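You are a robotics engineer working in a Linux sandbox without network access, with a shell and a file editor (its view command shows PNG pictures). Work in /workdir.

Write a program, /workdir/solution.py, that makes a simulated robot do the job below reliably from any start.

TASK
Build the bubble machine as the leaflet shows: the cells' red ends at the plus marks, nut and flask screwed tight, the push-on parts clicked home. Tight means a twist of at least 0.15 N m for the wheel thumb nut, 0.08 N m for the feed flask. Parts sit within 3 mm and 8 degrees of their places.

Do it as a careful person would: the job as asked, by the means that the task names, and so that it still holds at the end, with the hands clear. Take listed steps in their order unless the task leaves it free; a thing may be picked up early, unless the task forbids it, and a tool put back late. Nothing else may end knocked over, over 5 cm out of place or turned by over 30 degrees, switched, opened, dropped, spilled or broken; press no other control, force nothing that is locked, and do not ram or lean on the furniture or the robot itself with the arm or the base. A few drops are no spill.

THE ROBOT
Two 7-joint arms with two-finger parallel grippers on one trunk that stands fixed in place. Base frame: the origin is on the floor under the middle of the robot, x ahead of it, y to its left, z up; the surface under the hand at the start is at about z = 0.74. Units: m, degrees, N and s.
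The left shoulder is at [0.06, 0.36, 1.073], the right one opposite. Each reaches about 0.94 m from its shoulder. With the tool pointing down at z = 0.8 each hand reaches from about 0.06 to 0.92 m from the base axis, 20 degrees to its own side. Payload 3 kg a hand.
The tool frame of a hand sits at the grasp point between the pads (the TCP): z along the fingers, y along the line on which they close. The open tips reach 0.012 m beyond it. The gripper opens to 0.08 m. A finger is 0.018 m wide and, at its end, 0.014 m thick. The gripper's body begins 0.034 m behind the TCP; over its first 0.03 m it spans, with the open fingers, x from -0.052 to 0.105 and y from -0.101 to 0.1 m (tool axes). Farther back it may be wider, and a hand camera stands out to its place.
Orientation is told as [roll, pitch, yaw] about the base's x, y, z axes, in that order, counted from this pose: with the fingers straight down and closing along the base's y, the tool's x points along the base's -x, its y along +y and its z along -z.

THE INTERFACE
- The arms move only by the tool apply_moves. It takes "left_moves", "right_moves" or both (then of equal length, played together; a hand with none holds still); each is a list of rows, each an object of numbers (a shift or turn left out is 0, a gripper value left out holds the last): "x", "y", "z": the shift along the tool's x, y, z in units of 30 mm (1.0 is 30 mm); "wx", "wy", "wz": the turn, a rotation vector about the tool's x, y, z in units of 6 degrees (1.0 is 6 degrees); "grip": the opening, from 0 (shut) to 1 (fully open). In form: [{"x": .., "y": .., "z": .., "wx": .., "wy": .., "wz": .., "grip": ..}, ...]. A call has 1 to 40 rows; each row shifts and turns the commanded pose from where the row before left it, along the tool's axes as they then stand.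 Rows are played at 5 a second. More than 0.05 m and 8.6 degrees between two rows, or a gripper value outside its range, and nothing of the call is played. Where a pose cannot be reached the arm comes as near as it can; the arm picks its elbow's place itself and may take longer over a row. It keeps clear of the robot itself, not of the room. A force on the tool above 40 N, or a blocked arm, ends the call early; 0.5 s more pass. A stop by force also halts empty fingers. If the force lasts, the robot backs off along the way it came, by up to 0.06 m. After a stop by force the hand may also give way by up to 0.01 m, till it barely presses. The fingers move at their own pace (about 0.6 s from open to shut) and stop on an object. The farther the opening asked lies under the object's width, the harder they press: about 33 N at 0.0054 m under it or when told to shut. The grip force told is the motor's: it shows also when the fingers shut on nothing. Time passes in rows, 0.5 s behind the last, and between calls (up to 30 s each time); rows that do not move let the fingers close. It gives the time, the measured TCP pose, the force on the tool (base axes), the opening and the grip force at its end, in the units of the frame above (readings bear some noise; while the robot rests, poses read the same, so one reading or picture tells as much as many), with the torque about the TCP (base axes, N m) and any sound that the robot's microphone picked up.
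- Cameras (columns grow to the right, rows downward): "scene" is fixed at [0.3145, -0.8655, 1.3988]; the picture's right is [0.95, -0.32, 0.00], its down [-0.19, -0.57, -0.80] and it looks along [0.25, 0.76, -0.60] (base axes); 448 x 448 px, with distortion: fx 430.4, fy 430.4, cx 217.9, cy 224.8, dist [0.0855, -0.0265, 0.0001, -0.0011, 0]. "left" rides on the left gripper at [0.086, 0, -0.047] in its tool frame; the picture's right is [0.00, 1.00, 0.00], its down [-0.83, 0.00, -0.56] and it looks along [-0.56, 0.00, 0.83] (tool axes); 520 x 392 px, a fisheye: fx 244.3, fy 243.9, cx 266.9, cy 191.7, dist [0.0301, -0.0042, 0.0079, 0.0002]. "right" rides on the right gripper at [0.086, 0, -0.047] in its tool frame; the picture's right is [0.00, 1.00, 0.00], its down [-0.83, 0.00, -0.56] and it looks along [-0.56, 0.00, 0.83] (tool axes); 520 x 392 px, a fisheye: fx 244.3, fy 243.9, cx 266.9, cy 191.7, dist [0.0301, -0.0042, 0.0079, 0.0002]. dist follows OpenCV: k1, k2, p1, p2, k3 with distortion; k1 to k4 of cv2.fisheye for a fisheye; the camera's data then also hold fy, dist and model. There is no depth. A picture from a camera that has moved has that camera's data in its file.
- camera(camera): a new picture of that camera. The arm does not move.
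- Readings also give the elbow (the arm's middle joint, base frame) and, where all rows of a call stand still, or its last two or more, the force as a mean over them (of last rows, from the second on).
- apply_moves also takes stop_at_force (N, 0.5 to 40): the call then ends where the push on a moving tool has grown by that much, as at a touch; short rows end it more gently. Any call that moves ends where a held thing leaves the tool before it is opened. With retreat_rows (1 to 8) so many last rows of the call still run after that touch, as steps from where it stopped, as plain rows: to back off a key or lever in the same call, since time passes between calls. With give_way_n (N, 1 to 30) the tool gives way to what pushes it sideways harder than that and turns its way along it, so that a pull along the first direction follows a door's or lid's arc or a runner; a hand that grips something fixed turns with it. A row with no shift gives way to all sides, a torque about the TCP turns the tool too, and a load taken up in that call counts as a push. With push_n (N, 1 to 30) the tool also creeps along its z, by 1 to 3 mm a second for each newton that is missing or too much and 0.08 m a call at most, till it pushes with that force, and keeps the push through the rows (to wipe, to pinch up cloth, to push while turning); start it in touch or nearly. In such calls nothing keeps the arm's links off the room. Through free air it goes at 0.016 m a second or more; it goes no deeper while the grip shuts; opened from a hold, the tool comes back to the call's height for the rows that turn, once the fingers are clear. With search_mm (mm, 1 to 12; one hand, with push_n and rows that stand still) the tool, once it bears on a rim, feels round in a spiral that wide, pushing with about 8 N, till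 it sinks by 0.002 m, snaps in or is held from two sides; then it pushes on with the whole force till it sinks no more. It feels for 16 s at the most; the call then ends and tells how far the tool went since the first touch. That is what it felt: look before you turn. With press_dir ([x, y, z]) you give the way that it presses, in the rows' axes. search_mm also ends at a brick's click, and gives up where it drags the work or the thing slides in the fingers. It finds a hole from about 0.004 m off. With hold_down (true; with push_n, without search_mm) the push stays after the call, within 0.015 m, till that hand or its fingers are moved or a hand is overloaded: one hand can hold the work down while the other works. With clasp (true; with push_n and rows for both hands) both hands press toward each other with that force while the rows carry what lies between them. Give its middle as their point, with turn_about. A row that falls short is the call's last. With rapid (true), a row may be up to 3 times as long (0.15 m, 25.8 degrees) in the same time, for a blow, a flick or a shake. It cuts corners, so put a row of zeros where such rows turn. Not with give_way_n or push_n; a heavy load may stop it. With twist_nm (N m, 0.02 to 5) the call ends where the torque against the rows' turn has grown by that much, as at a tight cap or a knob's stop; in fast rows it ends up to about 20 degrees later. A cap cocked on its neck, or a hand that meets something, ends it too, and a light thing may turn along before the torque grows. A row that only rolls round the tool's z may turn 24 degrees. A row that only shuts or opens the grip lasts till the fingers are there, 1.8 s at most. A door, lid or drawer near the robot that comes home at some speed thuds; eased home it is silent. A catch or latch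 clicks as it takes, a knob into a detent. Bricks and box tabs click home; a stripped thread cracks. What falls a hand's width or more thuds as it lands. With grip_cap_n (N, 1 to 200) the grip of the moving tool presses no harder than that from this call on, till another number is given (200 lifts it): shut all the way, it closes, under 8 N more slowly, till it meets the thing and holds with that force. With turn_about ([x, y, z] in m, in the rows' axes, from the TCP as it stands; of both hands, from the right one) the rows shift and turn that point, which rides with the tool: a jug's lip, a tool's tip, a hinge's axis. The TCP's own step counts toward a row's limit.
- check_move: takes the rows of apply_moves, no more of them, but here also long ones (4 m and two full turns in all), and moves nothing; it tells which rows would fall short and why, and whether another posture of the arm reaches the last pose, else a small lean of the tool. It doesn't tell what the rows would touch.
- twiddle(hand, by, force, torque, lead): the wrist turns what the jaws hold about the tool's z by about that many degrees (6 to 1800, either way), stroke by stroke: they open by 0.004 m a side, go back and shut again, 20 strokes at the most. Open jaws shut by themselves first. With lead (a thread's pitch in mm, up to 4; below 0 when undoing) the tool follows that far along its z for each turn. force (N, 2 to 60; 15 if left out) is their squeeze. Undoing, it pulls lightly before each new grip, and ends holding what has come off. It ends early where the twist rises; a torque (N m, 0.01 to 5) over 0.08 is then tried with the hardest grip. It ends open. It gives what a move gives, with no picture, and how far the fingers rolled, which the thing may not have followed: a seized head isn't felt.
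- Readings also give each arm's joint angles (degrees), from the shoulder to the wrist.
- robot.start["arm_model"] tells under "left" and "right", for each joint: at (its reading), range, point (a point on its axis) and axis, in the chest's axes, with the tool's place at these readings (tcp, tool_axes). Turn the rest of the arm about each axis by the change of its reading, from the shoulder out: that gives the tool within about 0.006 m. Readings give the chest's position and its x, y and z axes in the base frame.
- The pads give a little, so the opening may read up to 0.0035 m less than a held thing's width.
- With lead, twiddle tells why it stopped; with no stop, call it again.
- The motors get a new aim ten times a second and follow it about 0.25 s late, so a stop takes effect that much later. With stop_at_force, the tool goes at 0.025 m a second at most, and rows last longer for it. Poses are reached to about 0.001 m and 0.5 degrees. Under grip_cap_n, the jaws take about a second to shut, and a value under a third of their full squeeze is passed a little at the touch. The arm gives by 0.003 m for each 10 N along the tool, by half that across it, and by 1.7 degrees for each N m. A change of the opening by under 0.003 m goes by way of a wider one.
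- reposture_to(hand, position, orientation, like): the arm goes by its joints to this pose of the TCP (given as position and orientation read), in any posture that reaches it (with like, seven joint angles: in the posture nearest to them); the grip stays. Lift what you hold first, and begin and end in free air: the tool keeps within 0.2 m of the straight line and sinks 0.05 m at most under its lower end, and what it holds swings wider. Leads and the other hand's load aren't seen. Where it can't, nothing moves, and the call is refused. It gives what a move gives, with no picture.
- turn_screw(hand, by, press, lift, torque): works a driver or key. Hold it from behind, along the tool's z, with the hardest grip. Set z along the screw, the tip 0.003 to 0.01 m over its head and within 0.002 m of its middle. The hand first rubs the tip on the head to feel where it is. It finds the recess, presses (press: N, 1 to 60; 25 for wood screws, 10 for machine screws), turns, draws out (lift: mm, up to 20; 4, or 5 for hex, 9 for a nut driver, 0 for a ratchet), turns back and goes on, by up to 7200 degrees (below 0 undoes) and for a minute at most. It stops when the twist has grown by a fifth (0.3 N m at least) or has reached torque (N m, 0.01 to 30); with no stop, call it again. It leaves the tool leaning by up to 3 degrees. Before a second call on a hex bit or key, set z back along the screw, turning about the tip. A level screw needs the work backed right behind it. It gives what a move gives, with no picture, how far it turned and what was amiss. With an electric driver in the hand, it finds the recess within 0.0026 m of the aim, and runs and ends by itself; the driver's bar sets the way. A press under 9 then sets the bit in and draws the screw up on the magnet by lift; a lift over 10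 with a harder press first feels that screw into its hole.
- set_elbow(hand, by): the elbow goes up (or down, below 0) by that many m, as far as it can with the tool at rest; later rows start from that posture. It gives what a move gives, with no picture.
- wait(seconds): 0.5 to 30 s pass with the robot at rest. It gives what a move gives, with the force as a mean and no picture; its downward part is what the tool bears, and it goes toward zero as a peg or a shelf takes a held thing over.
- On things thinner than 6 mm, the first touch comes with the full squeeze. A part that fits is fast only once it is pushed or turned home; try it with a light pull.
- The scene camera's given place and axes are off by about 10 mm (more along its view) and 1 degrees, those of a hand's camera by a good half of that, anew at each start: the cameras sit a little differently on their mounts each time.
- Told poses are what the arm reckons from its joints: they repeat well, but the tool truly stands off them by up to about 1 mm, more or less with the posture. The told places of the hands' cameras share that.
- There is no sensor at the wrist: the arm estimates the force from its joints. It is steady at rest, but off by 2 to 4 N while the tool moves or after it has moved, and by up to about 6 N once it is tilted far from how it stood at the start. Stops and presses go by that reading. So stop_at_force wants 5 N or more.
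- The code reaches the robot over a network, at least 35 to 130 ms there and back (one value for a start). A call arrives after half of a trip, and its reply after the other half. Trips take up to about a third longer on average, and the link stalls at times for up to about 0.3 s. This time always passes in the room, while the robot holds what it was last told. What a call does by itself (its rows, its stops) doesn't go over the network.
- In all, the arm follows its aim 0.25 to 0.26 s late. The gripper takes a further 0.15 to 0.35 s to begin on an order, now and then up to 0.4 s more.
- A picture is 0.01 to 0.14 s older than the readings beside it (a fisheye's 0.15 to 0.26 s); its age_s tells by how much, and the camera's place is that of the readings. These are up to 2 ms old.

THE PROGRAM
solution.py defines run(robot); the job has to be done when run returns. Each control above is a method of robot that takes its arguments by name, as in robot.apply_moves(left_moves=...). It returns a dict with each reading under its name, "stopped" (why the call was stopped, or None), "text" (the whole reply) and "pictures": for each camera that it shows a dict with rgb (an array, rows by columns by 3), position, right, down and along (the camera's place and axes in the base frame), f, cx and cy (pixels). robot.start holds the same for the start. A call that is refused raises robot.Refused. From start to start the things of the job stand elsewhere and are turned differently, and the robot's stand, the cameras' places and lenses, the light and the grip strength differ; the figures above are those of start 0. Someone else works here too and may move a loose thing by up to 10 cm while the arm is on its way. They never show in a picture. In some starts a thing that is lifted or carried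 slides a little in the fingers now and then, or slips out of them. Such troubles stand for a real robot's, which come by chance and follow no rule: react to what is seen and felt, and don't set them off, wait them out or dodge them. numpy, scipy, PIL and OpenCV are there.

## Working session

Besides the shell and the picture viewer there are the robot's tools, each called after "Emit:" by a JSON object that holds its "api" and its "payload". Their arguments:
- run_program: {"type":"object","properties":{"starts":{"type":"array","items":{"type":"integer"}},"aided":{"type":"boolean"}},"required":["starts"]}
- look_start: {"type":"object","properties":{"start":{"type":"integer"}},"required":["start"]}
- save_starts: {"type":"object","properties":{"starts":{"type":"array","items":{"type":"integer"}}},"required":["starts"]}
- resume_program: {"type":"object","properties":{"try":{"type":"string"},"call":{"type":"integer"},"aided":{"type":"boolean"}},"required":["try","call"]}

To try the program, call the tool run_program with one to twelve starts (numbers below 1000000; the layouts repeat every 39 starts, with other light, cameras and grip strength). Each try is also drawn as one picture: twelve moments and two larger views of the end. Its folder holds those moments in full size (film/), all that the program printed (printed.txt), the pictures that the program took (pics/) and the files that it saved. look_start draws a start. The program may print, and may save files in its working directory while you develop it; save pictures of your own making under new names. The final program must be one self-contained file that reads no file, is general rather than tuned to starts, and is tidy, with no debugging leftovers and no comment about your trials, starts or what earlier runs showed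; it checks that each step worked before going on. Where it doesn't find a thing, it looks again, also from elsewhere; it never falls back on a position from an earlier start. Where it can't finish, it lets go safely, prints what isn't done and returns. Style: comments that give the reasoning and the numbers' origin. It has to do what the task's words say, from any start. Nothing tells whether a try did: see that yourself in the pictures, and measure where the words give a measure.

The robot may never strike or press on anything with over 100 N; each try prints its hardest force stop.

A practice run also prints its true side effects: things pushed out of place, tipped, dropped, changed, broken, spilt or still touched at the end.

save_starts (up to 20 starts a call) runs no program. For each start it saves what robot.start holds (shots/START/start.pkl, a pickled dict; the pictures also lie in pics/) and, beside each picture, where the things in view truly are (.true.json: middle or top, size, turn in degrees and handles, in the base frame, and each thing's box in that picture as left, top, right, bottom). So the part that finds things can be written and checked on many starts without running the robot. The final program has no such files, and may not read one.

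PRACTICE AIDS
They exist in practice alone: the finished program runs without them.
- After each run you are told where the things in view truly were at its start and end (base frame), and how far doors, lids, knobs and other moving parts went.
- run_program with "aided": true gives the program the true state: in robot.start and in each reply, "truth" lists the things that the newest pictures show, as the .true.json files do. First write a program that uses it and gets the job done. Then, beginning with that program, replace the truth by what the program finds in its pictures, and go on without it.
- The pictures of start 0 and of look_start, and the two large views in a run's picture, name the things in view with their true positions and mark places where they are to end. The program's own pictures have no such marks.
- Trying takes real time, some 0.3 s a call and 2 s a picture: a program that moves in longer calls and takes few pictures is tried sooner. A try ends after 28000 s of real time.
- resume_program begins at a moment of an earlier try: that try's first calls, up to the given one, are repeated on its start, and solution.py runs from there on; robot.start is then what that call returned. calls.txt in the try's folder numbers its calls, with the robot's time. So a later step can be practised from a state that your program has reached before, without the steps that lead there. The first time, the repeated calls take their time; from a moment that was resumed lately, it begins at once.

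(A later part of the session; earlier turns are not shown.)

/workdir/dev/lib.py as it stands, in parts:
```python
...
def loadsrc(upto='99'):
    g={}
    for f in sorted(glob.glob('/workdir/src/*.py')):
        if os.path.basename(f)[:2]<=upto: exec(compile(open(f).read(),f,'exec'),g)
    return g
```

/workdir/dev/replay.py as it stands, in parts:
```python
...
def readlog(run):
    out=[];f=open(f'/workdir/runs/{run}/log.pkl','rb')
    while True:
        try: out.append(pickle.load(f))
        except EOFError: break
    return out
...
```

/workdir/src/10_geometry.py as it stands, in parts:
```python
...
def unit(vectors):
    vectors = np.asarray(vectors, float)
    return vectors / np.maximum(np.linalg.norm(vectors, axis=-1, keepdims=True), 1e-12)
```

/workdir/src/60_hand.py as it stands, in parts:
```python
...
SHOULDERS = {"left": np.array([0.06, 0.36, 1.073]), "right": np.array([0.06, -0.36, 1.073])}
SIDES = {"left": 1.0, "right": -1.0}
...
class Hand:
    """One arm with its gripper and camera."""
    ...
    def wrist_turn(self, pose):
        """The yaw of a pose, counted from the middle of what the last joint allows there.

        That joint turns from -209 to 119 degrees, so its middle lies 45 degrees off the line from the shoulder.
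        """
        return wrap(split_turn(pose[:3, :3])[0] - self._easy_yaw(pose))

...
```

```bash
cd /workdir && cat src/70_fitter.py dev/build.py dev/rec.py dev/replay.py dev/fits.py dev/jd.py dev/lib.py; ls runs
```

```text
# ---------------------------------------------------------------- the work

class Trouble(Exception):
    """A step that didn't work."""


class Fitter:
    """The robot at its bench: it looks about, travels, takes parts and mounts them."""

    def __init__(self, robot):
        readings = dict(robot.start)
        self.robot, self.bench = robot, Bench()
        self.hands = [Hand(robot, side, readings) for side in ("right", "left")]
        self.views = []

    # ------------------------------------------------------------ getting about

    def route(self, hand, goal, load=None):
        """Poses that lead to a goal: straight up, across at the least height that clears all things, straight down."""
        start, points = hand.aim, self.bench.cloud()
        tree = KDTree(np.vstack([points, [9, 9, 9]]))

        def least_room(poses):
            rooms = [room(pose, points, 0, FULL_OPENING / MM) for pose in poses]
            # room() looks no farther than the fingertips, so it is asked 25 mm lower as well.
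            rooms += [room(raised(pose, -25 * MM), points, 0, FULL_OPENING / MM) + 15 for pose in poses]
            if load is not None:
                rooms += [tree.query(carry(pose, load[::5]))[0].min() / MM for pose in poses]
            return min(rooms)

        found = []
        for height in np.arange(max(start[2, 3], goal[2, 3]), max(start[2, 3], goal[2, 3], 1.1) + MM, 0.02):
            ends = [raised(pose, height - pose[2, 3]) for pose in (start, goal)]
            found.append((least_room(hand.path(*ends, 0.015, 6, ease=False)), ends))
            if found[-1][0] > 20:
                break
        return [*max(found, key=lambda entry: entry[0])[1], goal]

    def go(self, hand, goal, load=None, opening=None):
        """Travels to a pose, with the other hand out of the way."""
        for other in self.hands:
            rest = tool_pose((0.36, 0.56 * SIDES[other.side], 1.06), 0)
            if other is not hand and gap(other.aim, rest)[0] > 0.02:
                other.move(*self.route(other, rest))
        reply = hand.move(*self.route(hand, goal, load), opening=opening)
        if gap(hand.pose, goal)[0] > 5 * MM:
            raise Trouble(f"the {hand.side} hand didn't get there: {reply['stopped']}")

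    def look_at(self, hand, point, height, yaw, pitch=0.0):
        """A view of a point of the table from a camera about so high over it, or from as near as the hand may go."""
        axes = tool_pose((0, 0, 0), yaw, pitch)
        # The clear part of the picture has its middle 25 degrees from the tool's z.
        sight = axes[:3, :3] @ turn("y", -25) @ UP
        eye = np.array([*point[:2], TABLE_Z]) + sight * height / sight[2]
        pose = hand.within_reach(shifted(axes, eye - carry(axes, CAMERA_MOUNT[:3, 3])))
        points = self.bench.cloud()
        while room(raised(pose, -30 * MM), points, 0, FULL_OPENING / MM) < 30:
            pose = hand.within_reach(raised(pose, 0.02))
        self.go(hand, pose, opening=FULL_OPENING)
        self.views.append(hand.look())
        return self.views[-1]

    # ------------------------------------------------------------ the survey

    def survey(self):
        """Finds the base, calibrates both cameras on it, and finds the leaflet and the parts."""
        bench, right = self.bench, self.hands[0]
        self.views = [View(self.robot.start["pictures"][hand.side], hand.lens, hand.pose, hand.opening)
                      for hand in self.hands]
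        for point in ((0.62, -0.05), (0.5, -0.25), (0.5, 0.15), (0.8, -0.1)):
            self.look_at(right, point, 0.4, 0)
            plate = find_plate(self.views)
            if plate is not None:
                break
        else:
            raise Trouble("the base wasn't found")
        bench.base.pose = plate
        bench.leaflet.pose = find_leaflet(self.views, plate)
        for hand in self.hands:
            self.calibrate_camera(hand)
            side = SIDES[hand.side]
            for x, y in ((0.15, 0.2), (0.15, 0.42), (-0.1, 0.42), (-0.1, 0.2)):
                self.look_at(hand, plate[:2, 3] + (x, side * y), 0.27, 0)
        bench.leaflet.pose = find_leaflet(self.views, bench.base.pose)
        bench.search(bench.parts, self.views)
        bench.search([part for part in bench.parts if part.pose is None], self.views, any_way=True)
        note("survey", *[f"{p.kind} {p.merit:.2f}" + ("" if p.pose is not None else " NONE") for p in bench.parts])  # dev

    def calibrate_camera(self, hand):
        base = self.bench.base
        out = base.pose[:2, 3] - SHOULDERS[hand.side][:2]
        bearing = math.degrees(math.atan2(out[1], out[0]))
        views = [self.look_at(hand, base.pose[:2, 3], height, bearing + SIDES[hand.side] * yaw, pitch)
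                 for height, yaw, pitch in ((0.22, -110, 0), (0.2, -45, 15), (0.26, 0, -15), (0.22, 50, 0))]
        pose = find_plate(views[1:2])
        pose, _ = calibrate(views, SHAPES["plate"], base.pose if pose is None else pose, (16, 12, 8, 5, 3, 2))
        base.pose, agreed = calibrate(views, base.shape, right_way_round(views, pose), (4, 3, 2, 2, 2))
        note("calibrated", hand.side, agreed, base.pose[:3, 3] / MM, yaw_of(base.pose), twist_of(hand.lens.error) / MM)  # dev
        if agreed < 0.6:
            raise Trouble(f"the {hand.side} camera couldn't be calibrated")

    # ------------------------------------------------------------ taking and mounting

    def sense_hold(self, hand, part, hold, view):
        """How a part truly lies in the fingers, and the share of its edges that agree with that."""
        pose, agreed = fit([view], part.shape, view.tool @ hold, ALL_SIX, self.bench.bodies(), (4, 3, 2, 2),
                           view.tool[:3, :3], ((2 * MM, 0.3 * MM, 0.3 * MM), (0.005, 0.01, 0.05)))
        return inverse(view.tool) @ pose, agreed

    def sense_base(self, view, load=()):
        base = self.bench.base
        pose, agreed = fit([view], base.shape, base.pose, ALL_SIX, [*self.bench.bodies([base]), *load], (6, 4, 2, 2),
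                           doubt=((5 * MM, 5 * MM, MM), (0.002, 0.002, 0.05)))
        note("  base", agreed, twist_of(inverse(base.pose) @ pose) / MM)  # dev
        self.bench.move_base(pose)

    def take(self, errand):
        hand, part, hold, tool = errand.hand, errand.part, errand.hold, errand.take.tool
        kind = KINDS[part.kind]
        above = carry(hold, part.shape.crease_points)[:, 2].min()
        self.go(hand, tool @ frame((0, 0, min(-0.045, above - 0.03))), opening=errand.take.opening * MM)
        view = hand.look()
        merit, pose = self.bench.measure(part, [view], [tool @ hold], 0.012)
        note("  hover", merit, (pose - tool @ hold)[:3, 3] / MM, gap(pose, tool @ hold)[1])  # dev
        if merit < 0.4:
            raise Trouble("not there")
        tool = pose @ inverse(hold)
        reply = hand.move(tool @ frame((0, 0, -0.03)), tool, pace=STEADY)
        hand.play([hand.aim], 0.0, grip_cap_n=kind.squeeze)
        part.pose = None
        note("  grip", hand.opening / MM, hand.read("grasp_force"), (hand.pose - tool)[:3, 3] / MM, hand.read("force"))  # dev
        hold, agreed = self.sense_hold(hand, part, inverse(hand.pose) @ pose, hand.look())
        note("  hold", agreed, twist_of(hold @ inverse(errand.hold)) / MM)  # dev
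        hand.move(raised(hand.aim, 0.03), pace=STEADY)
        return hold

    def mount(self, errand, seat):
        hand, part, bench = errand.hand, errand.part, self.bench
        kind = KINDS[part.kind]
        seat = inverse(bench.base.pose) @ errand.leave.tool @ errand.hold
        hold = self.take(errand)
        depth = kind.depth * MM
        self.go(hand, raised(bench.base.pose @ seat @ inverse(hold), depth + 0.015), carry(hold, part.shape.skin))
        view = hand.look()
        hold, agreed = self.sense_hold(hand, part, hold, view)
        note("  hold", agreed, twist_of(hold @ inverse(errand.hold)) / MM)  # dev
        self.sense_base(view, [(part.shape, view.tool @ hold)])
        goal = bench.base.pose @ seat @ inverse(hold)
        lag = np.zeros(3)
        for height in (0.009, 0.005, 0.002):
            hand.move(shifted(raised(goal, depth + height), lag), pace=GENTLE)
            lag += (goal - hand.pose)[:3, 3] * (1, 1, 0)
            note("  at", (hand.pose - goal)[:3, 3] / MM, gap(hand.pose, goal)[1])  # dev
        reply = hand.move(shifted(raised(goal, -0.003), lag), pace=0.003, stop_at_force=7)
        note("  down", (hand.pose - goal)[:3, 3] / MM, hand.read("force"), extra(reply))  # dev
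        if part.kind in ("nut", "flask"):
            reply = hand.call("twiddle", hand=hand.side, by=1800, lead=2, torque=0.2 if part.kind == "nut" else 0.11)
            hand.aim = hand.pose
            note("  twiddle", (hand.pose - goal)[:3, 3] / MM, hand.read("force"), extra(reply))  # dev
        else:
            for push in (10, 20, 30):
                reply = hand.play([hand.aim] * 5, push_n=push)
                hand.aim = hand.pose
                note("  push", push, (hand.pose - goal)[:3, 3] / MM, hand.read("force"), extra(reply))  # dev
                if "click" in reply["text"]:
                    break
        hand.play([hand.aim], errand.leave.opening * MM)
        hand.move(raised(hand.aim, 0.045), pace=STEADY)
        part.seat = seat
        view = hand.look()
        bench.move_base(bench.base.pose)
        self.sense_base(view)
        pose, agreed = fit([view], part.shape, part.pose, (2,), bench.bodies([part]))
        note("  seated", agreed, (pose - part.pose)[:3, 3] / MM)  # dev

    def build(self):
        for kind, seats in mounting_plan():
            for seat in seats:
                parts = [p for p in self.bench.parts if p.kind == kind and p.seat is None and p.pose is not None]
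                errands = [e for part in parts for e in mounting_errands(self.hands, self.bench, part, seat)]
                errand = min(errands, key=lambda e: e.cost, default=None)
                if errand is None or errand.cost == math.inf:
                    note(kind, "no errand")  # dev
                    continue
                note(kind, errand.hand.side, errand.take.cost, errand.leave.cost, errand.take.opening, errand.leave.opening, errand.take.tool[:3, 3])  # dev
                self.mount(errand, seat)


def run(robot):
    robot = Recorder(robot)  # dev
    fitter = Fitter(robot)
    fitter.survey()
    fitter.build()
"""usage: build.py [upto] [extra files...]  -> solution.py"""
import sys,glob,os
upto=sys.argv[1] if len(sys.argv)>1 else '99'
parts=[open(f).read().strip('\n') for f in sorted(glob.glob('/workdir/src/*.py')) if os.path.basename(f)[:2]<=upto]
parts+=[open('/workdir/dev/'+f).read().strip('\n') for f in sys.argv[2:]]
open('/workdir/solution.py','w').write('\n\n\n'.join(parts)+'\n')
import pickle as _pk
class Recorder:
    """development only: logs every call and reply"""
    def __init__(s,robot):
        s._r=robot;s.Refused=robot.Refused;s.start=robot.start;s._f=open('log.pkl','wb');s._put('start',{},robot.start)
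    def _put(s,name,kw,r):
        r=dict(r)
        if r.get('pictures'): r['pictures']={c:{k:v for k,v in p.items() if k!='rgb'} for c,p in r['pictures'].items()}
        _pk.dump((name,kw,r),s._f);s._f.flush()
    def __getattr__(s,name):
        def call(**kw):
            r=getattr(s._r,name)(**kw);Recorder.n=getattr(Recorder,"n",0)+1;s._put(name,kw,r);return r
        return call
def _fmt(x):
    if isinstance(x,(float,np.floating)): return '%.2f'%x
    if isinstance(x,np.ndarray): return '['+' '.join('%.1f'%v if abs(x).max()>1.2 or len(x)!=3 else '%.2f'%v for v in x.ravel())+']'
    return str(x)
_NOTES=[]
def note(*a):
    if not _NOTES: _NOTES.append(open('notes.txt','w'))
    _NOTES[0].write('%3d '%getattr(Recorder,'n',0)+' '.join(map(_fmt,a))+'\n');_NOTES[0].flush()
def extra(r): return ' | '.join(l for l in r['text'].split('\n') if l and not l.startswith(('left_','right_','clock','chest')) and 'joints allow' not in l)
"""replay.py run [run...]: runs the run's own solution.py against its log, and keeps every fit in fits.pkl"""
from lib import *
import numpy as np,cv2
cv2.setNumThreads(1)
def readlog(run):
    out=[];f=open(f'/workdir/runs/{run}/log.pkl','rb')
    while True:
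        try: out.append(pickle.load(f))
        except EOFError: break
    return out
import functools
@functools.cache
def picfiles(run):
    out={};lg=readlog(run)
    for c in ('left','right','scene'):
        out.update(zip([(n,c) for n,l in enumerate(lg) if c in (l[2].get('pictures') or {})],sorted(glob.glob(f'/workdir/runs/{run}/pics/*_{c}.png'),key=lambda f:int(os.path.basename(f).split('_')[0]))))
    return out
class End(BaseException): pass
class Replay:
    class Refused(Exception): pass
    def __init__(s,run):
        s.run=run;s.log=readlog(run);s.n=0;s.start=s.reply(0)
    def reply(s,n):
        r=dict(s.log[n][2])
        if r.get('pictures'):
            r['pictures']={c:dict(p,rgb=cv2.imread(picfiles(s.run)[n,c])[:,:,::-1].copy(),n=n,side=c) for c,p in r['pictures'].items()}
        return r
    def __getattr__(s,name):
        def call(**kw):
            s.n+=1
            if s.n>=len(s.log) or s.log[s.n][0]!=name: raise End(f'{s.n} {name}')
            return s.reply(s.n)
        return call
def replay(run):
    g={};exec(compile(open(f'/workdir/runs/{run}/solution.py').read(),'solution.py','exec'),g)
    R=Replay(run);g['Recorder']=lambda r:r;g['note']=lambda *a:None;out=[];fit=g['fit'];init=g['View'].__init__
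    def vinit(s,p,*a): init(s,p,*a);s.n=p['n'];s.side=p['side']
    g['View'].__init__=vinit;names={id(v):k for k,v in g['SHAPES'].items()}
    def myfit(views,shape,pose,*a,**k):
        r=fit(views,shape,pose,*a,**k);others=k.get('others',a[1] if len(a)>1 else ())
        out.append(dict(n=R.n,by=sys._getframe(1).f_code.co_name,views=[(v.n,v.side,v.tool,v.opening,v.lens.error) for v in views],kind=names[id(shape)],pose=pose,result=r,others=[(names[id(s)],p) for s,p in others]));return r
    g['fit']=myfit
    try: g['run'](R)
    except BaseException as e: print('ended',R.n,repr(e))
    pickle.dump(out,open(f'/workdir/runs/{run}/fits.pkl','wb'))
if __name__=='__main__':
    for r in sys.argv[1:]: replay(r)
from cal5 import *
from replay import picfiles
def getview(run,n,side,tool,opening,error):
    p=pic(picfiles(run)[n,side]);L=Lens(p);L.error=inverse(CAMERA_MOUNT)@frame((0,0,.0008*(run[:3]=='007')))@CAMERA_MOUNT@error;v=View(p,L,tool,opening);v.n=n;return v
def fits(run,by=None,kind=None):
    for f in pickle.load(open(f'/workdir/runs/{run}/fits.pkl','rb')):
        if (by is None or f['by'] in by) and (kind is None or f['kind'] in kind):
            f['V']=[getview(run,*v) for v in f['views']];f['O']=[(SHAPES[k],p) for k,p in f['others']];yield f
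def overlay(v,kind,pose,others,text='',scale=2.6,**k):
    e=Edges(v,SHAPES[kind],pose,others);e.search(pose,2);e.trust=e.trust*(abs(e.misses(pose))<1)
    ims=draw([e],pose,None,scale=scale,**k)
    for im in ims: cv2.putText(im,text,(3,14),0,.5,(255,255,0),1)
    return ims
from fits import *
G=lambda d:type('g',(),d)
def jointdims(groups,build,dims,free,reaches=(4,3,2,2,1.5,1.5),prior=2.):
    """groups: dicts with V,O,pose,axes,sig(6)"""
    dims=dict(dims);d0=dict(dims);n=len(free)
    for g in groups: g['tot']=np.zeros(6);g['piv']=frame(carry(g['pose'],build(dims).middle),g['axes']);g['loc']=inverse(g['piv'])@g['pose']
    P=lambda g,s=0:g['piv']@nudge(g['tot']+s)@g['loc']
    for reach in reaches:
        sh=build(dims);S=[build({**dims,k:dims[k]+1e-4}) for k in free];N=n+6*len(groups);H=np.zeros((N,N));b=np.zeros(N)
        for gi,g in enumerate(groups):
            pose=P(g);E=[Edges(v,sh,pose,g['O']) for v in g['V']]
            for e in E: e.search(pose,reach)
            Jp,r=slopes(lambda s:np.concatenate([e.misses(P(g,s)) for e in E]),6);tr=np.concatenate([e.trust for e in E]);J=[]
            for s2 in S:
                col=[]
                for e in E:
                    p0=e.points;Q=s2.edges(carry(inverse(pose),e.view.eye))[0];e.points=Q[np.minimum(e.index,len(Q)-1)];col.append(e.misses(pose));e.points=p0
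                c=(np.concatenate(col)-r)/1e-4;c[abs(c)>50]=0;J.append(c)
            J=np.c_[np.array(J).T.reshape(len(r),n),Jp];w=tr/(1+(r/max(.6,reach/2))**2)**2*min(1,60/max(tr.sum(),1));ix=np.r_[np.arange(n),n+6*gi+np.arange(6)]
            H[np.ix_(ix,ix)]+=J.T@(J*w[:,None]);b[ix]+=J.T@(w*r);k=ix[n:];H[k,k]+=1/g['sig']**2;b[k]+=g['tot']/g['sig']**2;g['E']=E
        k=np.arange(n);H[k,k]+=1/prior**2;b[k]+=np.array([dims[f]-d0[f] for f in free])/prior**2
        x=-np.linalg.solve(H,b)
        for i,f in enumerate(free): dims[f]+=x[i]
        for gi,g in enumerate(groups): g['tot']=g['tot']+x[n+6*gi:n+6*gi+6]
    sd=np.sqrt(np.diag(np.linalg.inv(H)))
    for g in groups: g['fit']=P(g);g['ag']=agreement(g['E'],g['fit'])
    print('  ',', '.join(f'{k}={dims[k]:.2f}({sd[i]:.2f})' for i,k in enumerate(free)),' agree',np.round([g['ag'] for g in groups],2)[:12]);return dims
def groups_for(runs,kind):
    out=[]
    for run in runs:
        for f in fits(run,['sense_hold'],[kind]):
            v=f['V'][0];h=inverse(v.tool)@f['pose'];h=h.copy()
            if kind in('cell','cover','wand','arm'):
                a=h[:3,2] if kind=='cell' else h[:3,0];h=frame(axes=turn('z',-wrap(np.degrees(np.arctan2(a[1],a[0])),180)))@h
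            h[1,3]-=carry(h,np.array(KINDS[kind].grip)*MM)[1]
            out.append(dict(V=f['V'],O=f['O'],pose=v.tool@h,axes=v.tool[:3,:3],sig=np.array([.003,.0002,.0005,.005,.008,.05]),n=f['n'],hand=True))
        for f in fits(run,['measure'],[kind]):
            if f['n']>53 and lean_of(f['result'][0])<1 or kind=='cell' and f['n']>53: out.append(dict(V=f['V'],O=f['O'],pose=f['result'][0],axes=np.eye(3),sig=np.array([.003,.003,.0005,.003,.003,.05]),n=f['n'],hand=False))
    return out
def chamf(paint,R,lo,hi,c0,c1,bore=0): return lathe(paint,[(bore,lo),(R-c0,lo),(R,lo+c0),(R,hi-c1),(R-c1,hi),(bore,hi)])
def cell(d): g=G(d);return Shape(rod('green',g.R,0,g.m),rod('red',g.R,g.m,g.b),rod('steel',g.r,g.b,50))
def knob(d): g=G(d);return Shape(lathe('black',[(0,0),(g.r0,0),(g.r,g.c0),(g.r,g.m),(g.R,g.m+.5),(g.R,g.t),(g.r1,18),(0,18)]))
def cover(d): g=G(d);return Shape(block('white',(-g.a,g.a),(-g.b,g.b),(g.l,g.h)))
def gearbox(d): g=G(d);return Shape(block('yellow',(-g.a,g.a),(-g.b,g.b),(g.l,g.h)),rod('white',g.R,g.h,g.c),rod('mirror',g.r,g.c,g.s),rod('mirror',3,g.s,91))
def motor(d): g=G(d);return Shape(rod('black',g.Rb,g.l,g.f),rod('mirror',g.R,g.f,g.m),rod('steel',g.Rt,g.m,g.h),rod('steel',2,g.h,g.h2))
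def fan(d): g=G(d);return Shape(rod('orange',g.r,0,g.h),*[block('orange',(7,g.R),(-g.w,g.w),(g.z-g.t,g.z+g.t),yaw=72*k,roll=g.roll*5) for k in range(5)])
def dish(d): g=G(d);return Shape(lathe('blue',[(0,g.l),(g.R,g.l),(g.R,g.h),(g.r,g.h),(g.r,4),(g.R2,4),(g.R2,g.h2),(g.r2,g.h2),(g.r2,4),(0,4)]))
def duct(d): g=G(d);return Shape(rod('teal',g.R,g.l,g.h))
def wick(d): g=G(d);return Shape(rod('olive',g.R,g.l,g.h))
def hub(d): g=G(d);return Shape(bossed_disc('white',g.b,g.R,g.t,g.r,g.h),*[block('white',(g.p-g.w,g.p+g.w),(-g.w,g.w),(g.t,g.ph),yaw=60*k) for k in range(6)])
def wand(d): g=G(d);return Shape(*square_tube('pink',(g.i,g.i),(g.o,g.o),0,g.h),block('pink',(g.o,g.x-g.R+.3),(-g.w,g.w),(0,g.t)),tube('pink',g.r,g.R,g.l,g.t2,g.x))
def nut(d): g=G(d);return Shape(bossed_disc('red',g.b,g.R,g.t,g.r,g.h))
def arm(d): g=G(d);return Shape(*square_tube('grey',(g.i,g.i),(g.o,g.o),0,g.h),block('grey',(g.o,g.x-g.R+.3),(-g.w,g.w),(0,g.t)),lathe('grey',[(2,0),(g.R,0),(g.R,g.ch),(g.r,g.ch),(g.r,4),(2,4)],g.x))
def flask(d): g=G(d);return Shape(rod('yellow',g.r,0,g.n),lathe('sky',[(0,g.n),(g.r+1,g.n),(g.R-g.k,g.s-g.j),(g.R,g.s),(g.R,g.h-g.c),(g.R-g.c,g.h),(0,g.h)]))
J=dict(cell=(cell,dict(R=7,m=39.2,b=48.6,r=2.7)),knob=(knob,dict(r0=9.5,r=10.3,c0=1,m=12,R=11,t=17,r1=10)),cover=(cover,dict(a=65,b=16,l=0,h=20)),
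 gearbox=(gearbox,dict(a=18,b=12,l=0,h=40,R=9,c=58,r=4,s=76)),motor=(motor,dict(Rb=11.8,l=1,f=5,R=12,m=25,Rt=11.7,h=26,h2=38)),fan=(fan,dict(r=7.9,h=24,R=21.8,w=7.2,z=6.6,t=.7,roll=6.4)),
 dish=(dish,dict(l=0,R=26,h=26,r=23.5,R2=16.9,r2=13.7,h2=13.5)),duct=(duct,dict(R=28.3,l=0,h=56)),wick=(wick,dict(R=13,l=0,h=52)),hub=(hub,dict(b=4.3,R=41,t=3,r=11,h=18,p=32,w=3,ph=14)),
 wand=(wand,dict(i=3.4,o=7,h=14,x=43.1,R=16.6,r=12.3,w=2.8,t=4,t2=4,l=0)),nut=(nut,dict(b=3,R=29.25,t=3,r=13.7,h=17.5)),arm=(arm,dict(i=4.4,o=9,h=16,x=52.3,R=14.7,r=10.5,w=5.8,t=7.7,ch=16)),flask=(flask,dict(r=9,n=15.3,R=17,s=24,h=60,c=1.5,k=2,j=3)))
if __name__=='__main__':
    runs=sys.argv[1].split(',');ims=[]
    for k in sys.argv[2:]:
        f,d0=J[k];g=groups_for(runs,k)[:24];print(k,len(g));d=jointdims(g,f,d0,list(d0));SHAPES[k]=f(d)
        print('     ',*[(x['tot'][:3]/MM).round(1) for x in g if x['hand']][:8])
        x=[x for x in g if x['hand']][1];ims+=overlay(x['V'][0],k,x['fit'],x['O'],k,gain=1.5)
    mont(ims,'../v/a.png',4)
import os;os.environ.setdefault("OMP_NUM_THREADS","1");os.environ.setdefault("OPENBLAS_NUM_THREADS","1")
import glob,os,json,pickle,sys
def loadsrc(upto='99'):
    g={}
    for f in sorted(glob.glob('/workdir/src/*.py')):
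        if os.path.basename(f)[:2]<=upto: exec(compile(open(f).read(),f,'exec'),g)
    return g
003_start0
004_start0
005_start16
005_start23
005_start3
005_start33
005_start8
005_start9
006_start9
007_start33
007_start9
008_start9
```

View /workdir/start0/pics/000_scene.png

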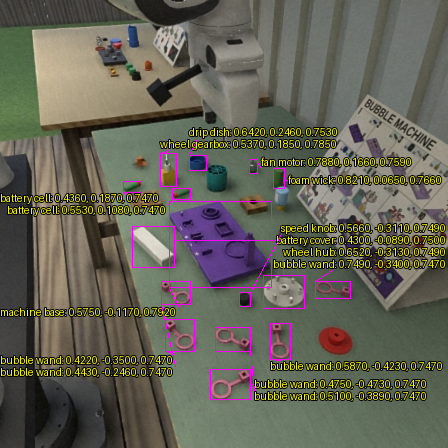

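```bash
cd /workdir && ls runs/007_start9 runs/007_start9/film v | head -80; cat runs/007_start9/notes.txt | cut -c1-260 | tail -75
```

```text
runs/007_start9:
calls.txt
film
film.png
fits.pkl
log.pkl
notes.txt
pics
printed.txt
solution.py

runs/007_start9/film:
00_0s.png
01_26s.png
02_49s.png
03_86s.png
04_144s.png
05_185s.png
06_238s.png
07_298s.png
08_370s.png
09_481s.png
10_597s.png
11_749s.png

v:
a.png
b.png
c.png
322   seated 0.15 [0.0 0.0 1.5]
322 wand right 0.27 5.11 35.80 18.80 [0.51 -0.54 0.75]
325   hover 0.92 [0.81 -0.33 0.00] 0.04
327   grip 13.70 [20.2] [2.4 0.0 0.6] [-1.9 -0.8 -0.2]
329   hold 0.87 [0.9 -0.1 0.6 -5.2 -0.2 -1.7]
333   hold 0.61 [1.0 0.0 0.5 -5.4 0.7 6.4]
333   base 0.78 [-0.8 -0.7 -0.3 0.2 0.4 -1.5]
334   at [-0.0 0.2 20.8] 0.39
335   at [0.2 0.0 16.9] 0.28
336   at [0.1 -0.2 13.5] 0.28
337   down [1.4 0.2 11.3] [-2.0 -0.2 1.1] stopped in row 5 (right hand): the force on the tool changed by as much as was asked; the commanded pose now lies on the row's line, as far along as the tool got
338   push 10 [2.1 0.6 9.6] [-0.4 1.5 8.5] 
339   push 20 [4.6 1.8 7.3] [3.8 2.0 18.0] 
340   push 30 [7.9 2.5 5.1] [8.4 2.6 27.6] 
344   base 0.80 [0.2 0.2 -0.4 0.0 0.3 1.2]
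344   seated 0.25 [0.0 0.0 -2.8]
344 wand right 0.44 5.08 35.80 18.80 [0.36 -0.19 0.75]
347   hover 0.91 [0.60 0.96 0.00] 0.25
349   grip 13.70 [20.2] [-0.30 -0.58 -0.20] [-2.2 -0.9 -0.2]
351   hold 0.93 [-1.9 -0.0 -0.3 -1.6 -2.5 -0.0]
355   hold 0.91 [-1.6 -0.2 -0.2 -1.5 -5.7 -5.8]
355   base 0.89 [0.1 0.3 0.3 -0.1 0.1 0.5]
356   at [-0.4 0.6 20.9] 0.38
357   at [-0.0 -1.0 17.2] 0.21
358   at [-0.2 0.6 14.0] 0.28
359   down [0.05 0.77 -0.26] [-1.6 -1.0 1.8] stopped in row 8 (right hand): the force on the tool changed by as much as was asked; the commanded pose now lies on the row's line, as far along as the tool got
360   push 10 [0.65 0.97 -0.86] [-3.2 0.0 9.6] 
361   push 20 [1.6 1.8 -1.9] [-4.9 -1.6 20.4] 
362   push 30 [2.0 2.5 -2.8] [-6.5 -0.4 30.0] 
366   base 0.89 [-0.7 0.1 0.0 -0.1 0.3 0.2]
366   seated 0.40 [0.0 0.0 -1.9]
366 wand right 0.57 6.01 35.80 18.80 [0.34 -0.30 0.75]
369   hover 0.92 [-0.02 -0.20 0.00] 0.03
371   grip 13.70 [19.8] [-0.63 -0.08 -0.90] [-1.8 -1.8 -1.2]
373   hold 0.58 [0.1 -0.2 -1.0 -0.4 -1.7 -2.5]
377   hold 0.48 [0.9 -0.3 -1.1 -0.4 -3.0 3.6]
377   base 0.86 [1.0 -0.2 -0.0 0.2 0.3 -1.2]
378   at [0.2 0.2 21.2] 0.30
379   at [-0.2 -0.2 16.5] 0.26
380   at [-0.4 -0.1 14.2] 0.26
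381   down [0.14 -0.14 0.24] [-2.3 -0.3 2.0] stopped in row 8 (right hand): the force on the tool changed by as much as was asked; the commanded pose now lies on the row's line, as far along as the tool got
382   push 10 [-0.06 0.66 -0.76] [-5.9 0.5 9.3] 
383   push 20 [-0.4 1.1 -2.7] [-8.1 1.0 18.3] 
384   push 30 [-0.6 1.3 -3.0] [-12.9 2.1 29.6] 
388   base 0.86 [-0.2 0.0 -0.1 0.2 0.3 -1.3]
388   seated 0.47 [0.0 0.0 1.7]
388 wand right 0.39 5.11 35.80 18.80 [0.41 -0.29 0.75]
391   hover 0.85 [-0.19 -0.03 0.00] 0.03
393   grip 13.70 [20.2] [-0.03 0.00 0.30] [-1.00 -0.90 -0.60]
395   hold 0.55 [-0.1 0.0 0.2 -2.0 -1.1 3.7]
399   hold 0.62 [-0.0 -0.1 0.1 -2.0 -1.8 8.6]
399   base 0.90 [-0.2 -0.2 -0.3 0.1 0.6 0.5]
400   at [-0.7 0.2 21.2] 0.23
401   at [0.5 0.3 17.3] 0.17
402   at [-0.1 -0.1 14.4] 0.23
403   down [0.11 -0.69 0.41] [-2.1 -1.3 0.4] stopped in row 8 (right hand): the force on the tool changed by as much as was asked; the commanded pose now lies on the row's line, as far along as the tool got
404   push 10 [0.51 -0.39 -0.49] [-4.0 -2.2 9.9] 
405   push 20 [0.0 -0.6 -1.7] [-6.0 -3.7 17.1] 
406   push 30 [-0.3 -0.4 -3.5] [-9.8 -4.1 30.8] 
410   base 0.87 [-0.1 0.2 -0.1 0.1 0.5 0.4]
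410   seated 0.10 [0.00 0.00 0.69]
410 nut right 0.34 1.14 49 41 [0.56 -0.33 0.76]
413   hover 0.94 [0.29 -0.28 0.00] 2.85
415   grip 27.30 [20.1] [0.75 -0.35 0.30] [-2.1 -1.6 -0.3]
417   hold 0.77 [-0.9 0.5 0.2 -0.6 -3.8 0.9]
421   hold 0.81 [-0.8 0.4 0.1 -1.2 -4.4 0.6]
421   base 0.87 [-0.1 0.1 0.2 -0.0 0.0 -0.4]
422   at [0.5 -0.4 24.7] 0.11
423   at [-0.2 0.2 20.9] 0.16
424   at [0.1 -0.1 18.3] 0.23
425   down [0.4 0.1 7.8] [-2.4 -1.2 -0.1] stopped in row 6 (right hand): the force on the tool changed by as much as was asked; the commanded pose now lies on the row's line, as far along as the tool got
426   twiddle [-0.7 -0.6 4.8] [-1.4 -0.9 0.3] fingers rolled: 1100.0 | strokes: 7
430   base 0.89 [0.7 0.1 0.5 0.2 -0.5 -2.0]
430   seated 0.67 [0.0 0.0 3.9]
430 arm right 0.68 2.46 39.80 31.80 [0.74 -0.37 0.75]
```

```bash
cd /workdir/dev && python jd.py 007_start9,007_start33 arm flask 2>&1 | tail
```

```text
arm 0
   i=4.40(2.00), o=9.00(2.00), h=16.00(2.00), x=52.30(2.00), R=14.70(2.00), r=10.50(2.00), w=5.80(2.00), t=7.70(2.00), ch=16.00(2.00)  agree []
     
Traceback (most recent call last):
  File "/workdir/dev/jd.py", line 64, in <module>
    x=[x for x in g if x['hand']][1];ims+=overlay(x['V'][0],k,x['fit'],x['O'],k,gain=1.5)
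      ~~~~~~~~~~~~~~~~~~~~~~~~~~~^^^
IndexError: list index out of range
```

```bash
cd /workdir && tail -8 runs/007_start9/printed.txt | cut -c1-250; echo; tail -42 runs/007_start33/notes.txt | cut -c1-200; tail -8 runs/007_start33/printed.txt | cut -c1-250; cat runs/008_start9/notes.txt | cut -c1-330; cat dev/x_search.py
```

```text
  File "solution.py", line 1306, in mount
    hold = self.take(errand)
  File "solution.py", line 1286, in take
    self.go(hand, tool @ frame((0, 0, min(-0.045, above - 0.03))), opening=errand.take.opening * MM)
    ~~~~~~~^^^^^^^^^^^^^^^^^^^^^^^^^^^^^^^^^^^^^^^^^^^^^^^^^^^^^^^^^^^^^^^^^^^^^^^^^^^^^^^^^^^^^^^^^
  File "solution.py", line 1212, in go
    raise Trouble(f"the {hand.side} hand didn't get there: {reply['stopped']}")
<run_path>.Trouble: the right hand didn't get there: None

370   hover 0.92 [0.17 0.86 0.00] 0.36
372   grip 13.80 [30.6] [1.5 0.2 -0.9] [-0.10 0.00 1.00]
374   hold 0.61 [0.3 -2.2 -1.0 1.5 0.7 35.0]
378   hold 0.60 [0.3 -2.2 -1.0 1.4 -0.3 35.4]
378   base 0.88 [-0.2 0.5 0.5 0.1 0.0 2.2]
379   at [1.5 -0.1 20.7] 0.21
380   at [-0.4 0.6 15.9] 0.21
381   at [-0.0 -0.5 13.7] 0.30
382   down [0.76 0.08 0.97] [-0.1 -0.3 2.0] stopped in row 8 (left hand): the force on the tool changed by as much as was asked; the commanded pose now lies on the row's line, as far along as the tool
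383   push 10 [0.46 -0.42 0.17] [-3.3 2.2 9.5] 
384   push 20 [0.1 -0.5 -1.5] [-7.5 3.6 20.0] 
385   push 30 [-0.1 -0.9 -2.4] [-11.1 7.5 29.5] 
389   base 0.89 [-0.1 -0.1 0.2 0.2 0.2 -0.0]
389   seated 0.08 [0.00 0.00 -0.18]
389 wand no errand
389 nut right 0.27 1.15 49 41 [0.55 -0.54 0.76]
393   hover 0.97 [-0.15 0.21 0.00] 0.34
395   grip 26.60 [28.3] [0.28 0.21 -0.10] [-0.30 -0.30 0.50]
397   hold 0.90 [0.2 -0.0 -0.2 -5.4 -0.1 1.5]
401   hold 0.86 [0.2 0.0 -0.2 -5.4 2.4 1.1]
401   base 0.90 [-2.5 -0.1 -0.4 0.1 0.2 -4.5]
402   at [-0.1 0.5 24.7] 0.19
403   at [0.8 0.1 20.9] 0.19
404   at [-0.4 -0.5 17.8] 0.19
405   down [0.0 0.1 16.6] [-1.00 -0.30 -0.20] stopped in row 4 (right hand): the force on the tool changed by as much as was asked; the commanded pose now lies on the row's line, as far along as the t
406   twiddle [1.1 0.6 14.9] [0.00 -0.40 0.60] fingers rolled: 340.0 | strokes: 3 | stopped: the grip shut on nothing
410   base 0.80 [2.6 0.2 0.3 -0.0 -0.2 0.4]
410   seated 0.11 [0.00 0.00 0.21]
410 arm no errand
410 flask left 0.39 0.35 56 48 [0.68 0.08 0.79]
414   hover 0.87 [-0.25 0.77 0.00] 0.13
416   grip 32.90 [27.5] [0.50 -0.47 0.53] [-3.1 0.4 -1.5]
418   hold 0.79 [0.2 -0.3 0.5 5.4 -0.5 -2.1]
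422   hold 0.76 [0.2 -0.2 0.5 5.8 -3.2 -2.4]
422   base 0.90 [-0.8 -0.5 -0.3 0.1 0.0 5.1]
423   at [0.1 -0.7 21.9] 0.51
424   at [-0.0 0.5 18.2] 0.51
425   at [-0.2 -0.4 14.7] 0.54
426   down [-0.0 0.3 -2.6] [-0.5 -1.4 0.3] 
427   twiddle [-2.0 1.3 -2.5] [-0.8 -0.4 -2.0] fingers rolled: 1070.0 | strokes: 7
431   base 0.72 [1.0 0.6 0.1 -0.0 -0.0 -1.0]
431   seated 0.08 [0.0 0.0 -1.3]
def run(robot):
    robot=Recorder(robot);rd=dict(robot.start)
    Hand.__init__=lambda s,r,side,rd:(setattr(s,'robot',r),setattr(s,'side',side),setattr(s,'readings',rd),setattr(s,'aim',s.pose))[0]
    h=Hand(robot,'right',rd);top=h.pose;rng=np.random.default_rng(0)
    E=lambda g:((h.pose-g)[:3,3]/MM).round(2)
    # positioning
    for mode in ('plain','half','repeat','repeatdiag'):
        out=[]
        for k in range(5):
            g=shifted(top,np.r_[rng.uniform(-.003,.003,2),.012]);h.move(shifted(g,np.r_[rng.uniform(-.01,.01,2),.02]));lag=np.zeros(3)
            if mode in('plain','half'):
                for z in (.009,.006,.003,0):
                    h.move(shifted(raised(g,z),lag),pace=GENTLE);lag+=(g-h.pose)[:3,3]*(1,1,0)*(0 if mode=='plain' else .5)
            else:
                d=np.array([0,0,.006]) if mode=='repeat' else np.array([.001,.004,.006])
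                for j in range(2):
                    h.move(shifted(raised(g,.003),lag+d),shifted(raised(g,.003),lag),pace=GENTLE)
                    if j==0: lag+=(g-h.pose)[:3,3]*(1,1,0)
                h.move(shifted(g,lag),pace=GENTLE)
            out.append(E(g))
        print(mode,*out)
    seat=raised(top,-.014)
    for off in ((1.5,0),(0,1.5),(-2,-1),(0,-2.5)):
        g=shifted(top,np.r_[off,0]*MM);h.move(raised(g,.004),g,pace=GENTLE)
        r=h.move(raised(g,-.016),pace=.003,stop_at_force=6);print(off,'down',E(seat),h.read('force'))
        t=rd['clock'];r=h.play([h.aim]*3,push_n=8,search_mm=3);h.aim=h.pose;print('  search',E(seat),h.read('force'),round(rd['clock']-t,1),extra(r))
        h.move(frame((*h.pose[:2,3],top[2,3]+.004),top[:3,:3]),pace=GENTLE)cat: runs/008_start9/notes.txt: No such file or directory
```

```bash
cd /workdir && head -60 runs/007_start9/notes.txt | cut -c1-230; ls v; ls start0/pics shots | head -70
```

```text
 16 calibrated right 0.85 [500.5 -90.7 740.1] -88.55 [-0.7 -3.7 8.2 -3.1 10.9 -6.7]
 41 calibrated left 0.82 [500.5 -90.9 740.2] -88.43 [5.0 0.4 9.0 0.7 -5.4 1.1]
 53 survey hub 0.87 cover 0.87 rack 0.82 stand 0.85 duct 0.80 dish 0.89 nut 0.86 gearbox 0.71 wick 0.88 flask 0.70 fan 0.86 wand 0.91 wand 0.91 wand 0.87 wand 0.89 wand 0.93 wand 0.72 cell 0.76 cell 0.75 arm 0.85 knob 0.76 motor 0
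 53 cell right 1.67 1.50 36 28 [0.36 0.09 0.76]
 57   hover 0.75 [0.93 0.46 0.00] 0.53
 59   grip 12.90 [20.0] [0.3 1.4 1.9] [-0.9 -0.2 1.3]
 61   hold 0.22 [-1.2 1.3 1.7 -4.1 -2.4 56.9]
 65   hold 0.27 [-1.1 1.3 1.8 -4.1 -3.5 68.0]
 65   base 0.68 [0.3 -0.2 0.3 -0.2 0.3 -1.6]
 66   at [0.7 1.0 21.6] 0.39
 67   at [-0.5 -0.1 17.2] 0.39
 68   at [-0.1 0.0 14.4] 0.42
 69   down [0.5 -0.5 12.6] [-1.9 -1.6 -0.2] stopped in row 4 (right hand): the force on the tool changed by as much as was asked; the commanded pose now lies on the row's line, as far along as the tool got
 70   push 10 [1.1 -1.2 8.4] [-1.3 -5.9 7.2] 
 71   push 20 [-1.3 -0.8 -0.2] [-9.1 -8.2 17.3] 
 72   push 30 [-1.3 -0.3 -2.4] [-11.2 -7.2 28.4] 
 76   base 0.69 [-1.1 0.2 -0.0 -0.2 0.4 0.0]
 76   seated 0.79 [0.0 0.0 1.6]
 76 cell no errand
 76 knob right 0.84 1.50 44 36 [0.62 -0.22 0.76]
 79   hover 0.84 [0.10 0.07 0.00] 0.18
 81   grip 21.50 [19.9] [-0.44 -0.53 0.90] [-0.7 -1.7 -1.1]
 83   hold 0.56 [-1.5 0.3 0.7 -4.0 -0.9 -2.8]
 87   hold 0.71 [-1.4 0.3 0.6 -4.4 -3.5 -2.8]
 87   base 0.71 [1.1 0.2 -0.2 -0.3 0.1 1.1]
 88   at [-0.6 0.1 21.6] 0.29
 89   at [0.1 -0.7 17.0] 0.30
 90   at [-0.1 -0.3 13.6] 0.29
 91   down [-0.4 0.7 10.6] [-1.3 -1.0 -1.3] stopped in row 4 (right hand): the force on the tool changed by as much as was asked; the commanded pose now lies on the row's line, as far along as the tool got
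 92   push 10 [-0.53 0.99 1.03] [-5.6 -2.8 8.7] heard: snap
 93   push 20 [-0.43 1.09 0.93] [-8.6 -6.0 19.9] 
 94   push 30 [-0.4 1.4 -2.6] [-11.4 -8.7 28.6] 
 98   base 0.81 [-0.1 -0.4 0.0 -0.3 0.2 -0.7]
 98   seated 0.83 [0.00 0.00 1.13]
 98 cover right 1.76 3.53 53.60 45.60 [0.38 -0.03 0.76]
101   hover 0.91 [0.84 -0.37 0.00] 0.03
103   grip 31.60 [20.3] [0.49 -0.00 -0.40] [-1.20 0.60 -0.50]
105   hold 0.79 [-0.0 0.3 -0.6 1.6 -10.4 5.0]
109   hold 0.80 [0.0 0.2 -0.8 1.5 -10.8 4.8]
109   base 0.92 [-0.3 0.4 0.3 -0.0 0.5 0.8]
110   at [-0.2 -0.1 22.4] 0.35
111   at [0.4 0.7 18.6] 0.32
112   at [0.0 -0.9 15.6] 0.40
113   down [-0.47 -0.06 0.97] [-0.70 -0.20 -0.60] heard: snap | stopped in row 8 (right hand): the force on the tool changed by as much as was asked; the commanded pose now lies on the row's line, as far along as the tool got
114   push 10 [-0.47 -0.06 0.97] [-4.9 -3.1 9.5] 
115   push 20 [-0.47 -0.06 0.87] [-7.5 -5.4 20.0] 
116   push 30 [-0.2 0.4 -2.6] [-12.9 -6.3 30.7] 
120   base 0.92 [-0.3 0.2 -0.1 -0.3 0.3 -0.2]
120   seated 0.82 [0.0 0.0 2.8]
120 gearbox left 0.27 0.29 40 32 [0.53 0.32 0.80]
124   hover 0.76 [0.01 0.57 0.00] 0.79
126   grip 17.20 [19.8] [-1.01 0.04 -0.80] [1.20 -0.60 0.90]
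128   hold 0.52 [-0.1 0.6 -0.9 -4.0 -0.1 -25.4]
132   hold 0.78 [-0.5 0.2 -1.0 -5.4 -0.3 -8.3]
132   base 0.90 [-0.1 -1.6 -1.1 -0.2 -0.5 -1.1]
133   at [-1.7 0.0 20.8] 0.16
134   at [0.1 -0.6 17.1] 0.24
135   at [-0.2 0.4 14.4] 0.24
136   down [0.4 0.0 1.3] [1.2 -1.4 0.2] stopped in row 8 (left hand): the force on the tool changed by as much as was asked; the commanded pose now lies on the row's line, as far along as the tool got
137   push 10 [0.61 -0.27 1.20] [-0.7 0.4 9.9] 
a.png
b.png
c.png
shots:
0
1
10
11
12
13
14
15
16
17
18
19
2
20
21
22
23
24
25
26
27
28
29
3
30
31
32
33
34
35
36
37
38
4
5
6
7
8
9

start0/pics:
000_left.json
000_left.png
000_right.json
000_right.png
000_scene.json
000_scene.png
```

```bash
cd /workdir/dev && cat > e1.py <<'E'
from replay import *
g=loadsrc('60');globals().update(g)
for run in ('007_start9','007_start33'):
    lg=readlog(run)
    for side in ('right','left'):
        out=[];last=None
        for n,(name,kw,r) in enumerate(lg):
            if name!='wait': continue
            p=np.array(r[side+'_position']);e=np.array(r[side+'_elbow']);s=SHOULDERS[side];j=r[side+'_joint angles']
            if last is not None and np.allclose(p,last,atol=.06): continue
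            last=p;u=unit((p-s)*(1,1,0));lat=np.cross(u,e-s)[2]*SIDES[side]
            h=Hand.__new__(Hand);h.side=side;h.readings=r
            out.append('%d:%d/%d/%d'%(n,lat*1000,h.wrist_turn(h.pose)-SIDES[side]*(j[6]+45),j[2]))
        print(run,side,*out)
E
python e1.py; grep -h -m3 -i "set_elbow\|reposture" ../runs/00[346]*/calls.txt; head -30 ../runs/006_start9/printed.txt | cut -c1-300
```

```text
007_start9 right 3:0/0/16 6:10/1/11 12:-16/-4/7 15:12/2/19 18:5/0/7 21:-2/0/-2 24:21/3/-7 27:-42/-8/13 31:57/8/-16 56:10/25/2 64:-8/-1/-3 78:-53/-12/-18 86:-7/-1/-2 100:-5/-2/-2 108:-8/-2/-3 123:92/14/-26 190:19/4/8 198:33/9/13 213:-1/0/0 236:75/15/27 244:45/11/23 258:36/7/12 266:46/9/28 280:18/4/7 288:48/10/27 302:9/6/10 310:64/14/30 324:5/2/2 332:51/11/23 346:24/13/18 354:59/13/28 368:-145/-51/-71 376:-243/-43/-76 390:-150/-46/-62 398:-212/-40/-72 412:-172/-39/-55 420:-164/-31/-65
007_start9 left 3:85/-13/-24 31:-4/0/-2 37:8/-2/-19 40:-37/7/-19 43:-38/6/-27 46:-26/4/-34 49:90/-16/-26 52:18/-3/-10 56:207/-31/-48 123:99/-23/-120 127:121/-33/-136 131:227/-38/-102 145:319/-54/-100 153:261/-43/-101 167:313/-53/-100 175:256/-42/-100 190:313/-51/-58 213:205/-35/-103 221:250/-42/-102 236:313/-51/-58
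007_start33 right 3:0/0/13 6:12/2/10 12:-4/0/2 15:10/2/10 18:1/0/1 21:-7/-1/-6 24:24/4/-10 27:-28/-5/10 31:64/10/-18 78:15/11/20 86:113/26/37 100:98/28/38 108:102/26/37 122:58/14/48 126:88/26/34 130:90/20/37 145:-39/-6/11 190:108/22/38 198:106/25/36 213:-111/-17/30 236:-158/-29/125 244:-192/-37/117 258:-177/-34/125 266:-171/-32/115 280:-168/-46/118 288:-160/-31/120 302:-220/-45/116 310:-124/-25/132 324:-172/-32/124 332:-193/-35/114 346:-119/-38/127 354:-180/-33/117 369:-172/-26/42 392:125/31/43 400:152/29/60 413:-111/-17/30
007_start33 left 3:82/-12/-23 31:-3/0/-1 37:5/-1/-18 40:-38/7/-19 43:-41/7/-25 46:-40/7/-34 49:83/-15/-28 52:18/-3/-12 55:-37/9/-13 63:3/0/1 78:98/-15/-27 145:-26/5/-9 153:-9/2/-3 167:-34/12/-22 175:-29/6/-12 190:151/-23/-39 213:-81/18/-31 221:-51/12/-20 236:170/-26/-43 369:-15/3/-5 377:-49/10/-20 392:206/-31/-49 413:-106/20/-38 421:-91/16/-39
{'stopped': None, 'text': 'right hand would fall short: row 3, 4 (row 3: the arm is stretched; short by 0.129 m and 0.0 degrees; no clear posture reaches the last pose from here)', 'right hand would fall short': 'row 3, 4 (row 3: the arm is stretched; short by 0.129 m and 0.0 degrees; no clear postu
{'stopped': None, 'text': 'every row is in reach', 'every row is in reach': '', 'pictures': {}}
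{'stopped': None, 'text': 'every row is in reach', 'every row is in reach': '', 'pictures': {}}
-65 0 depth 65.9 [-0.5 -0.1 -0.1] False
-55 0 depth 46.5 [-1.2 -1.4 -0.4] True
-45 0 depth 44.9 [-0.7 -1.2  0.8] True
-38 0 depth 45.0 [-2.4 -1.4  1.3] True
-32 0 depth 44.9 [-1.3 -0.4  0.4] True
-26 0 depth 53.7 [-2.4 -1.   1.2] True
26 0 depth 53.5 [-1.3 -1.3 -0.2] True
34 0 depth 65.7 [-1.1 -0.2 -0.8] False
45 0 depth 65.5 [-1.1  0.4 -0.6] False
60 0 depth 64.7 [-1.2 -1.8  0.2] False
72 0 depth 63.3 [-0.7 -2.2  0.4] True
86 0 depth 53.3 [-1.1 -0.8 -0.5] True
98 0 depth 50.4 [-0.3 -1.8 -1.4] True
108 0 depth 65.5 [-0.3 -0.8 -0.3] False
118 0 depth 65.3 [-1.7  0.3 -1.5] False
86 18 depth 64.0 [-2.5  0.5  2.3] False
86 25 depth 65.1 [-1.8 -1.3 -0.1] False
86 32 depth 64.5 [-1.1 -0.2 -0.4] False
50 10 depth 63.8 [-0.8 -1.4 -1.4] False
50 16 depth 63.4 [-1.3 -0.8 -0.5] False
50 24 depth 66.5 [-0.6 -1.2 -0.2] False
-26 60 depth 66.5 [-1.1 -0.6 -0.9] False
-34 60 depth 66.5 [-0.8 -0.4 -1.2] False
26 60 depth 65.9 [-0.6  0.  -0.4] False
34 60 depth 65.1 [-1.5 -0.5 -1.1] False
0 95 depth 35.0 [-2.  -1.3  1.4] True
0 107 depth 57.0 [-0.6 -1.4 -1.6] True
```

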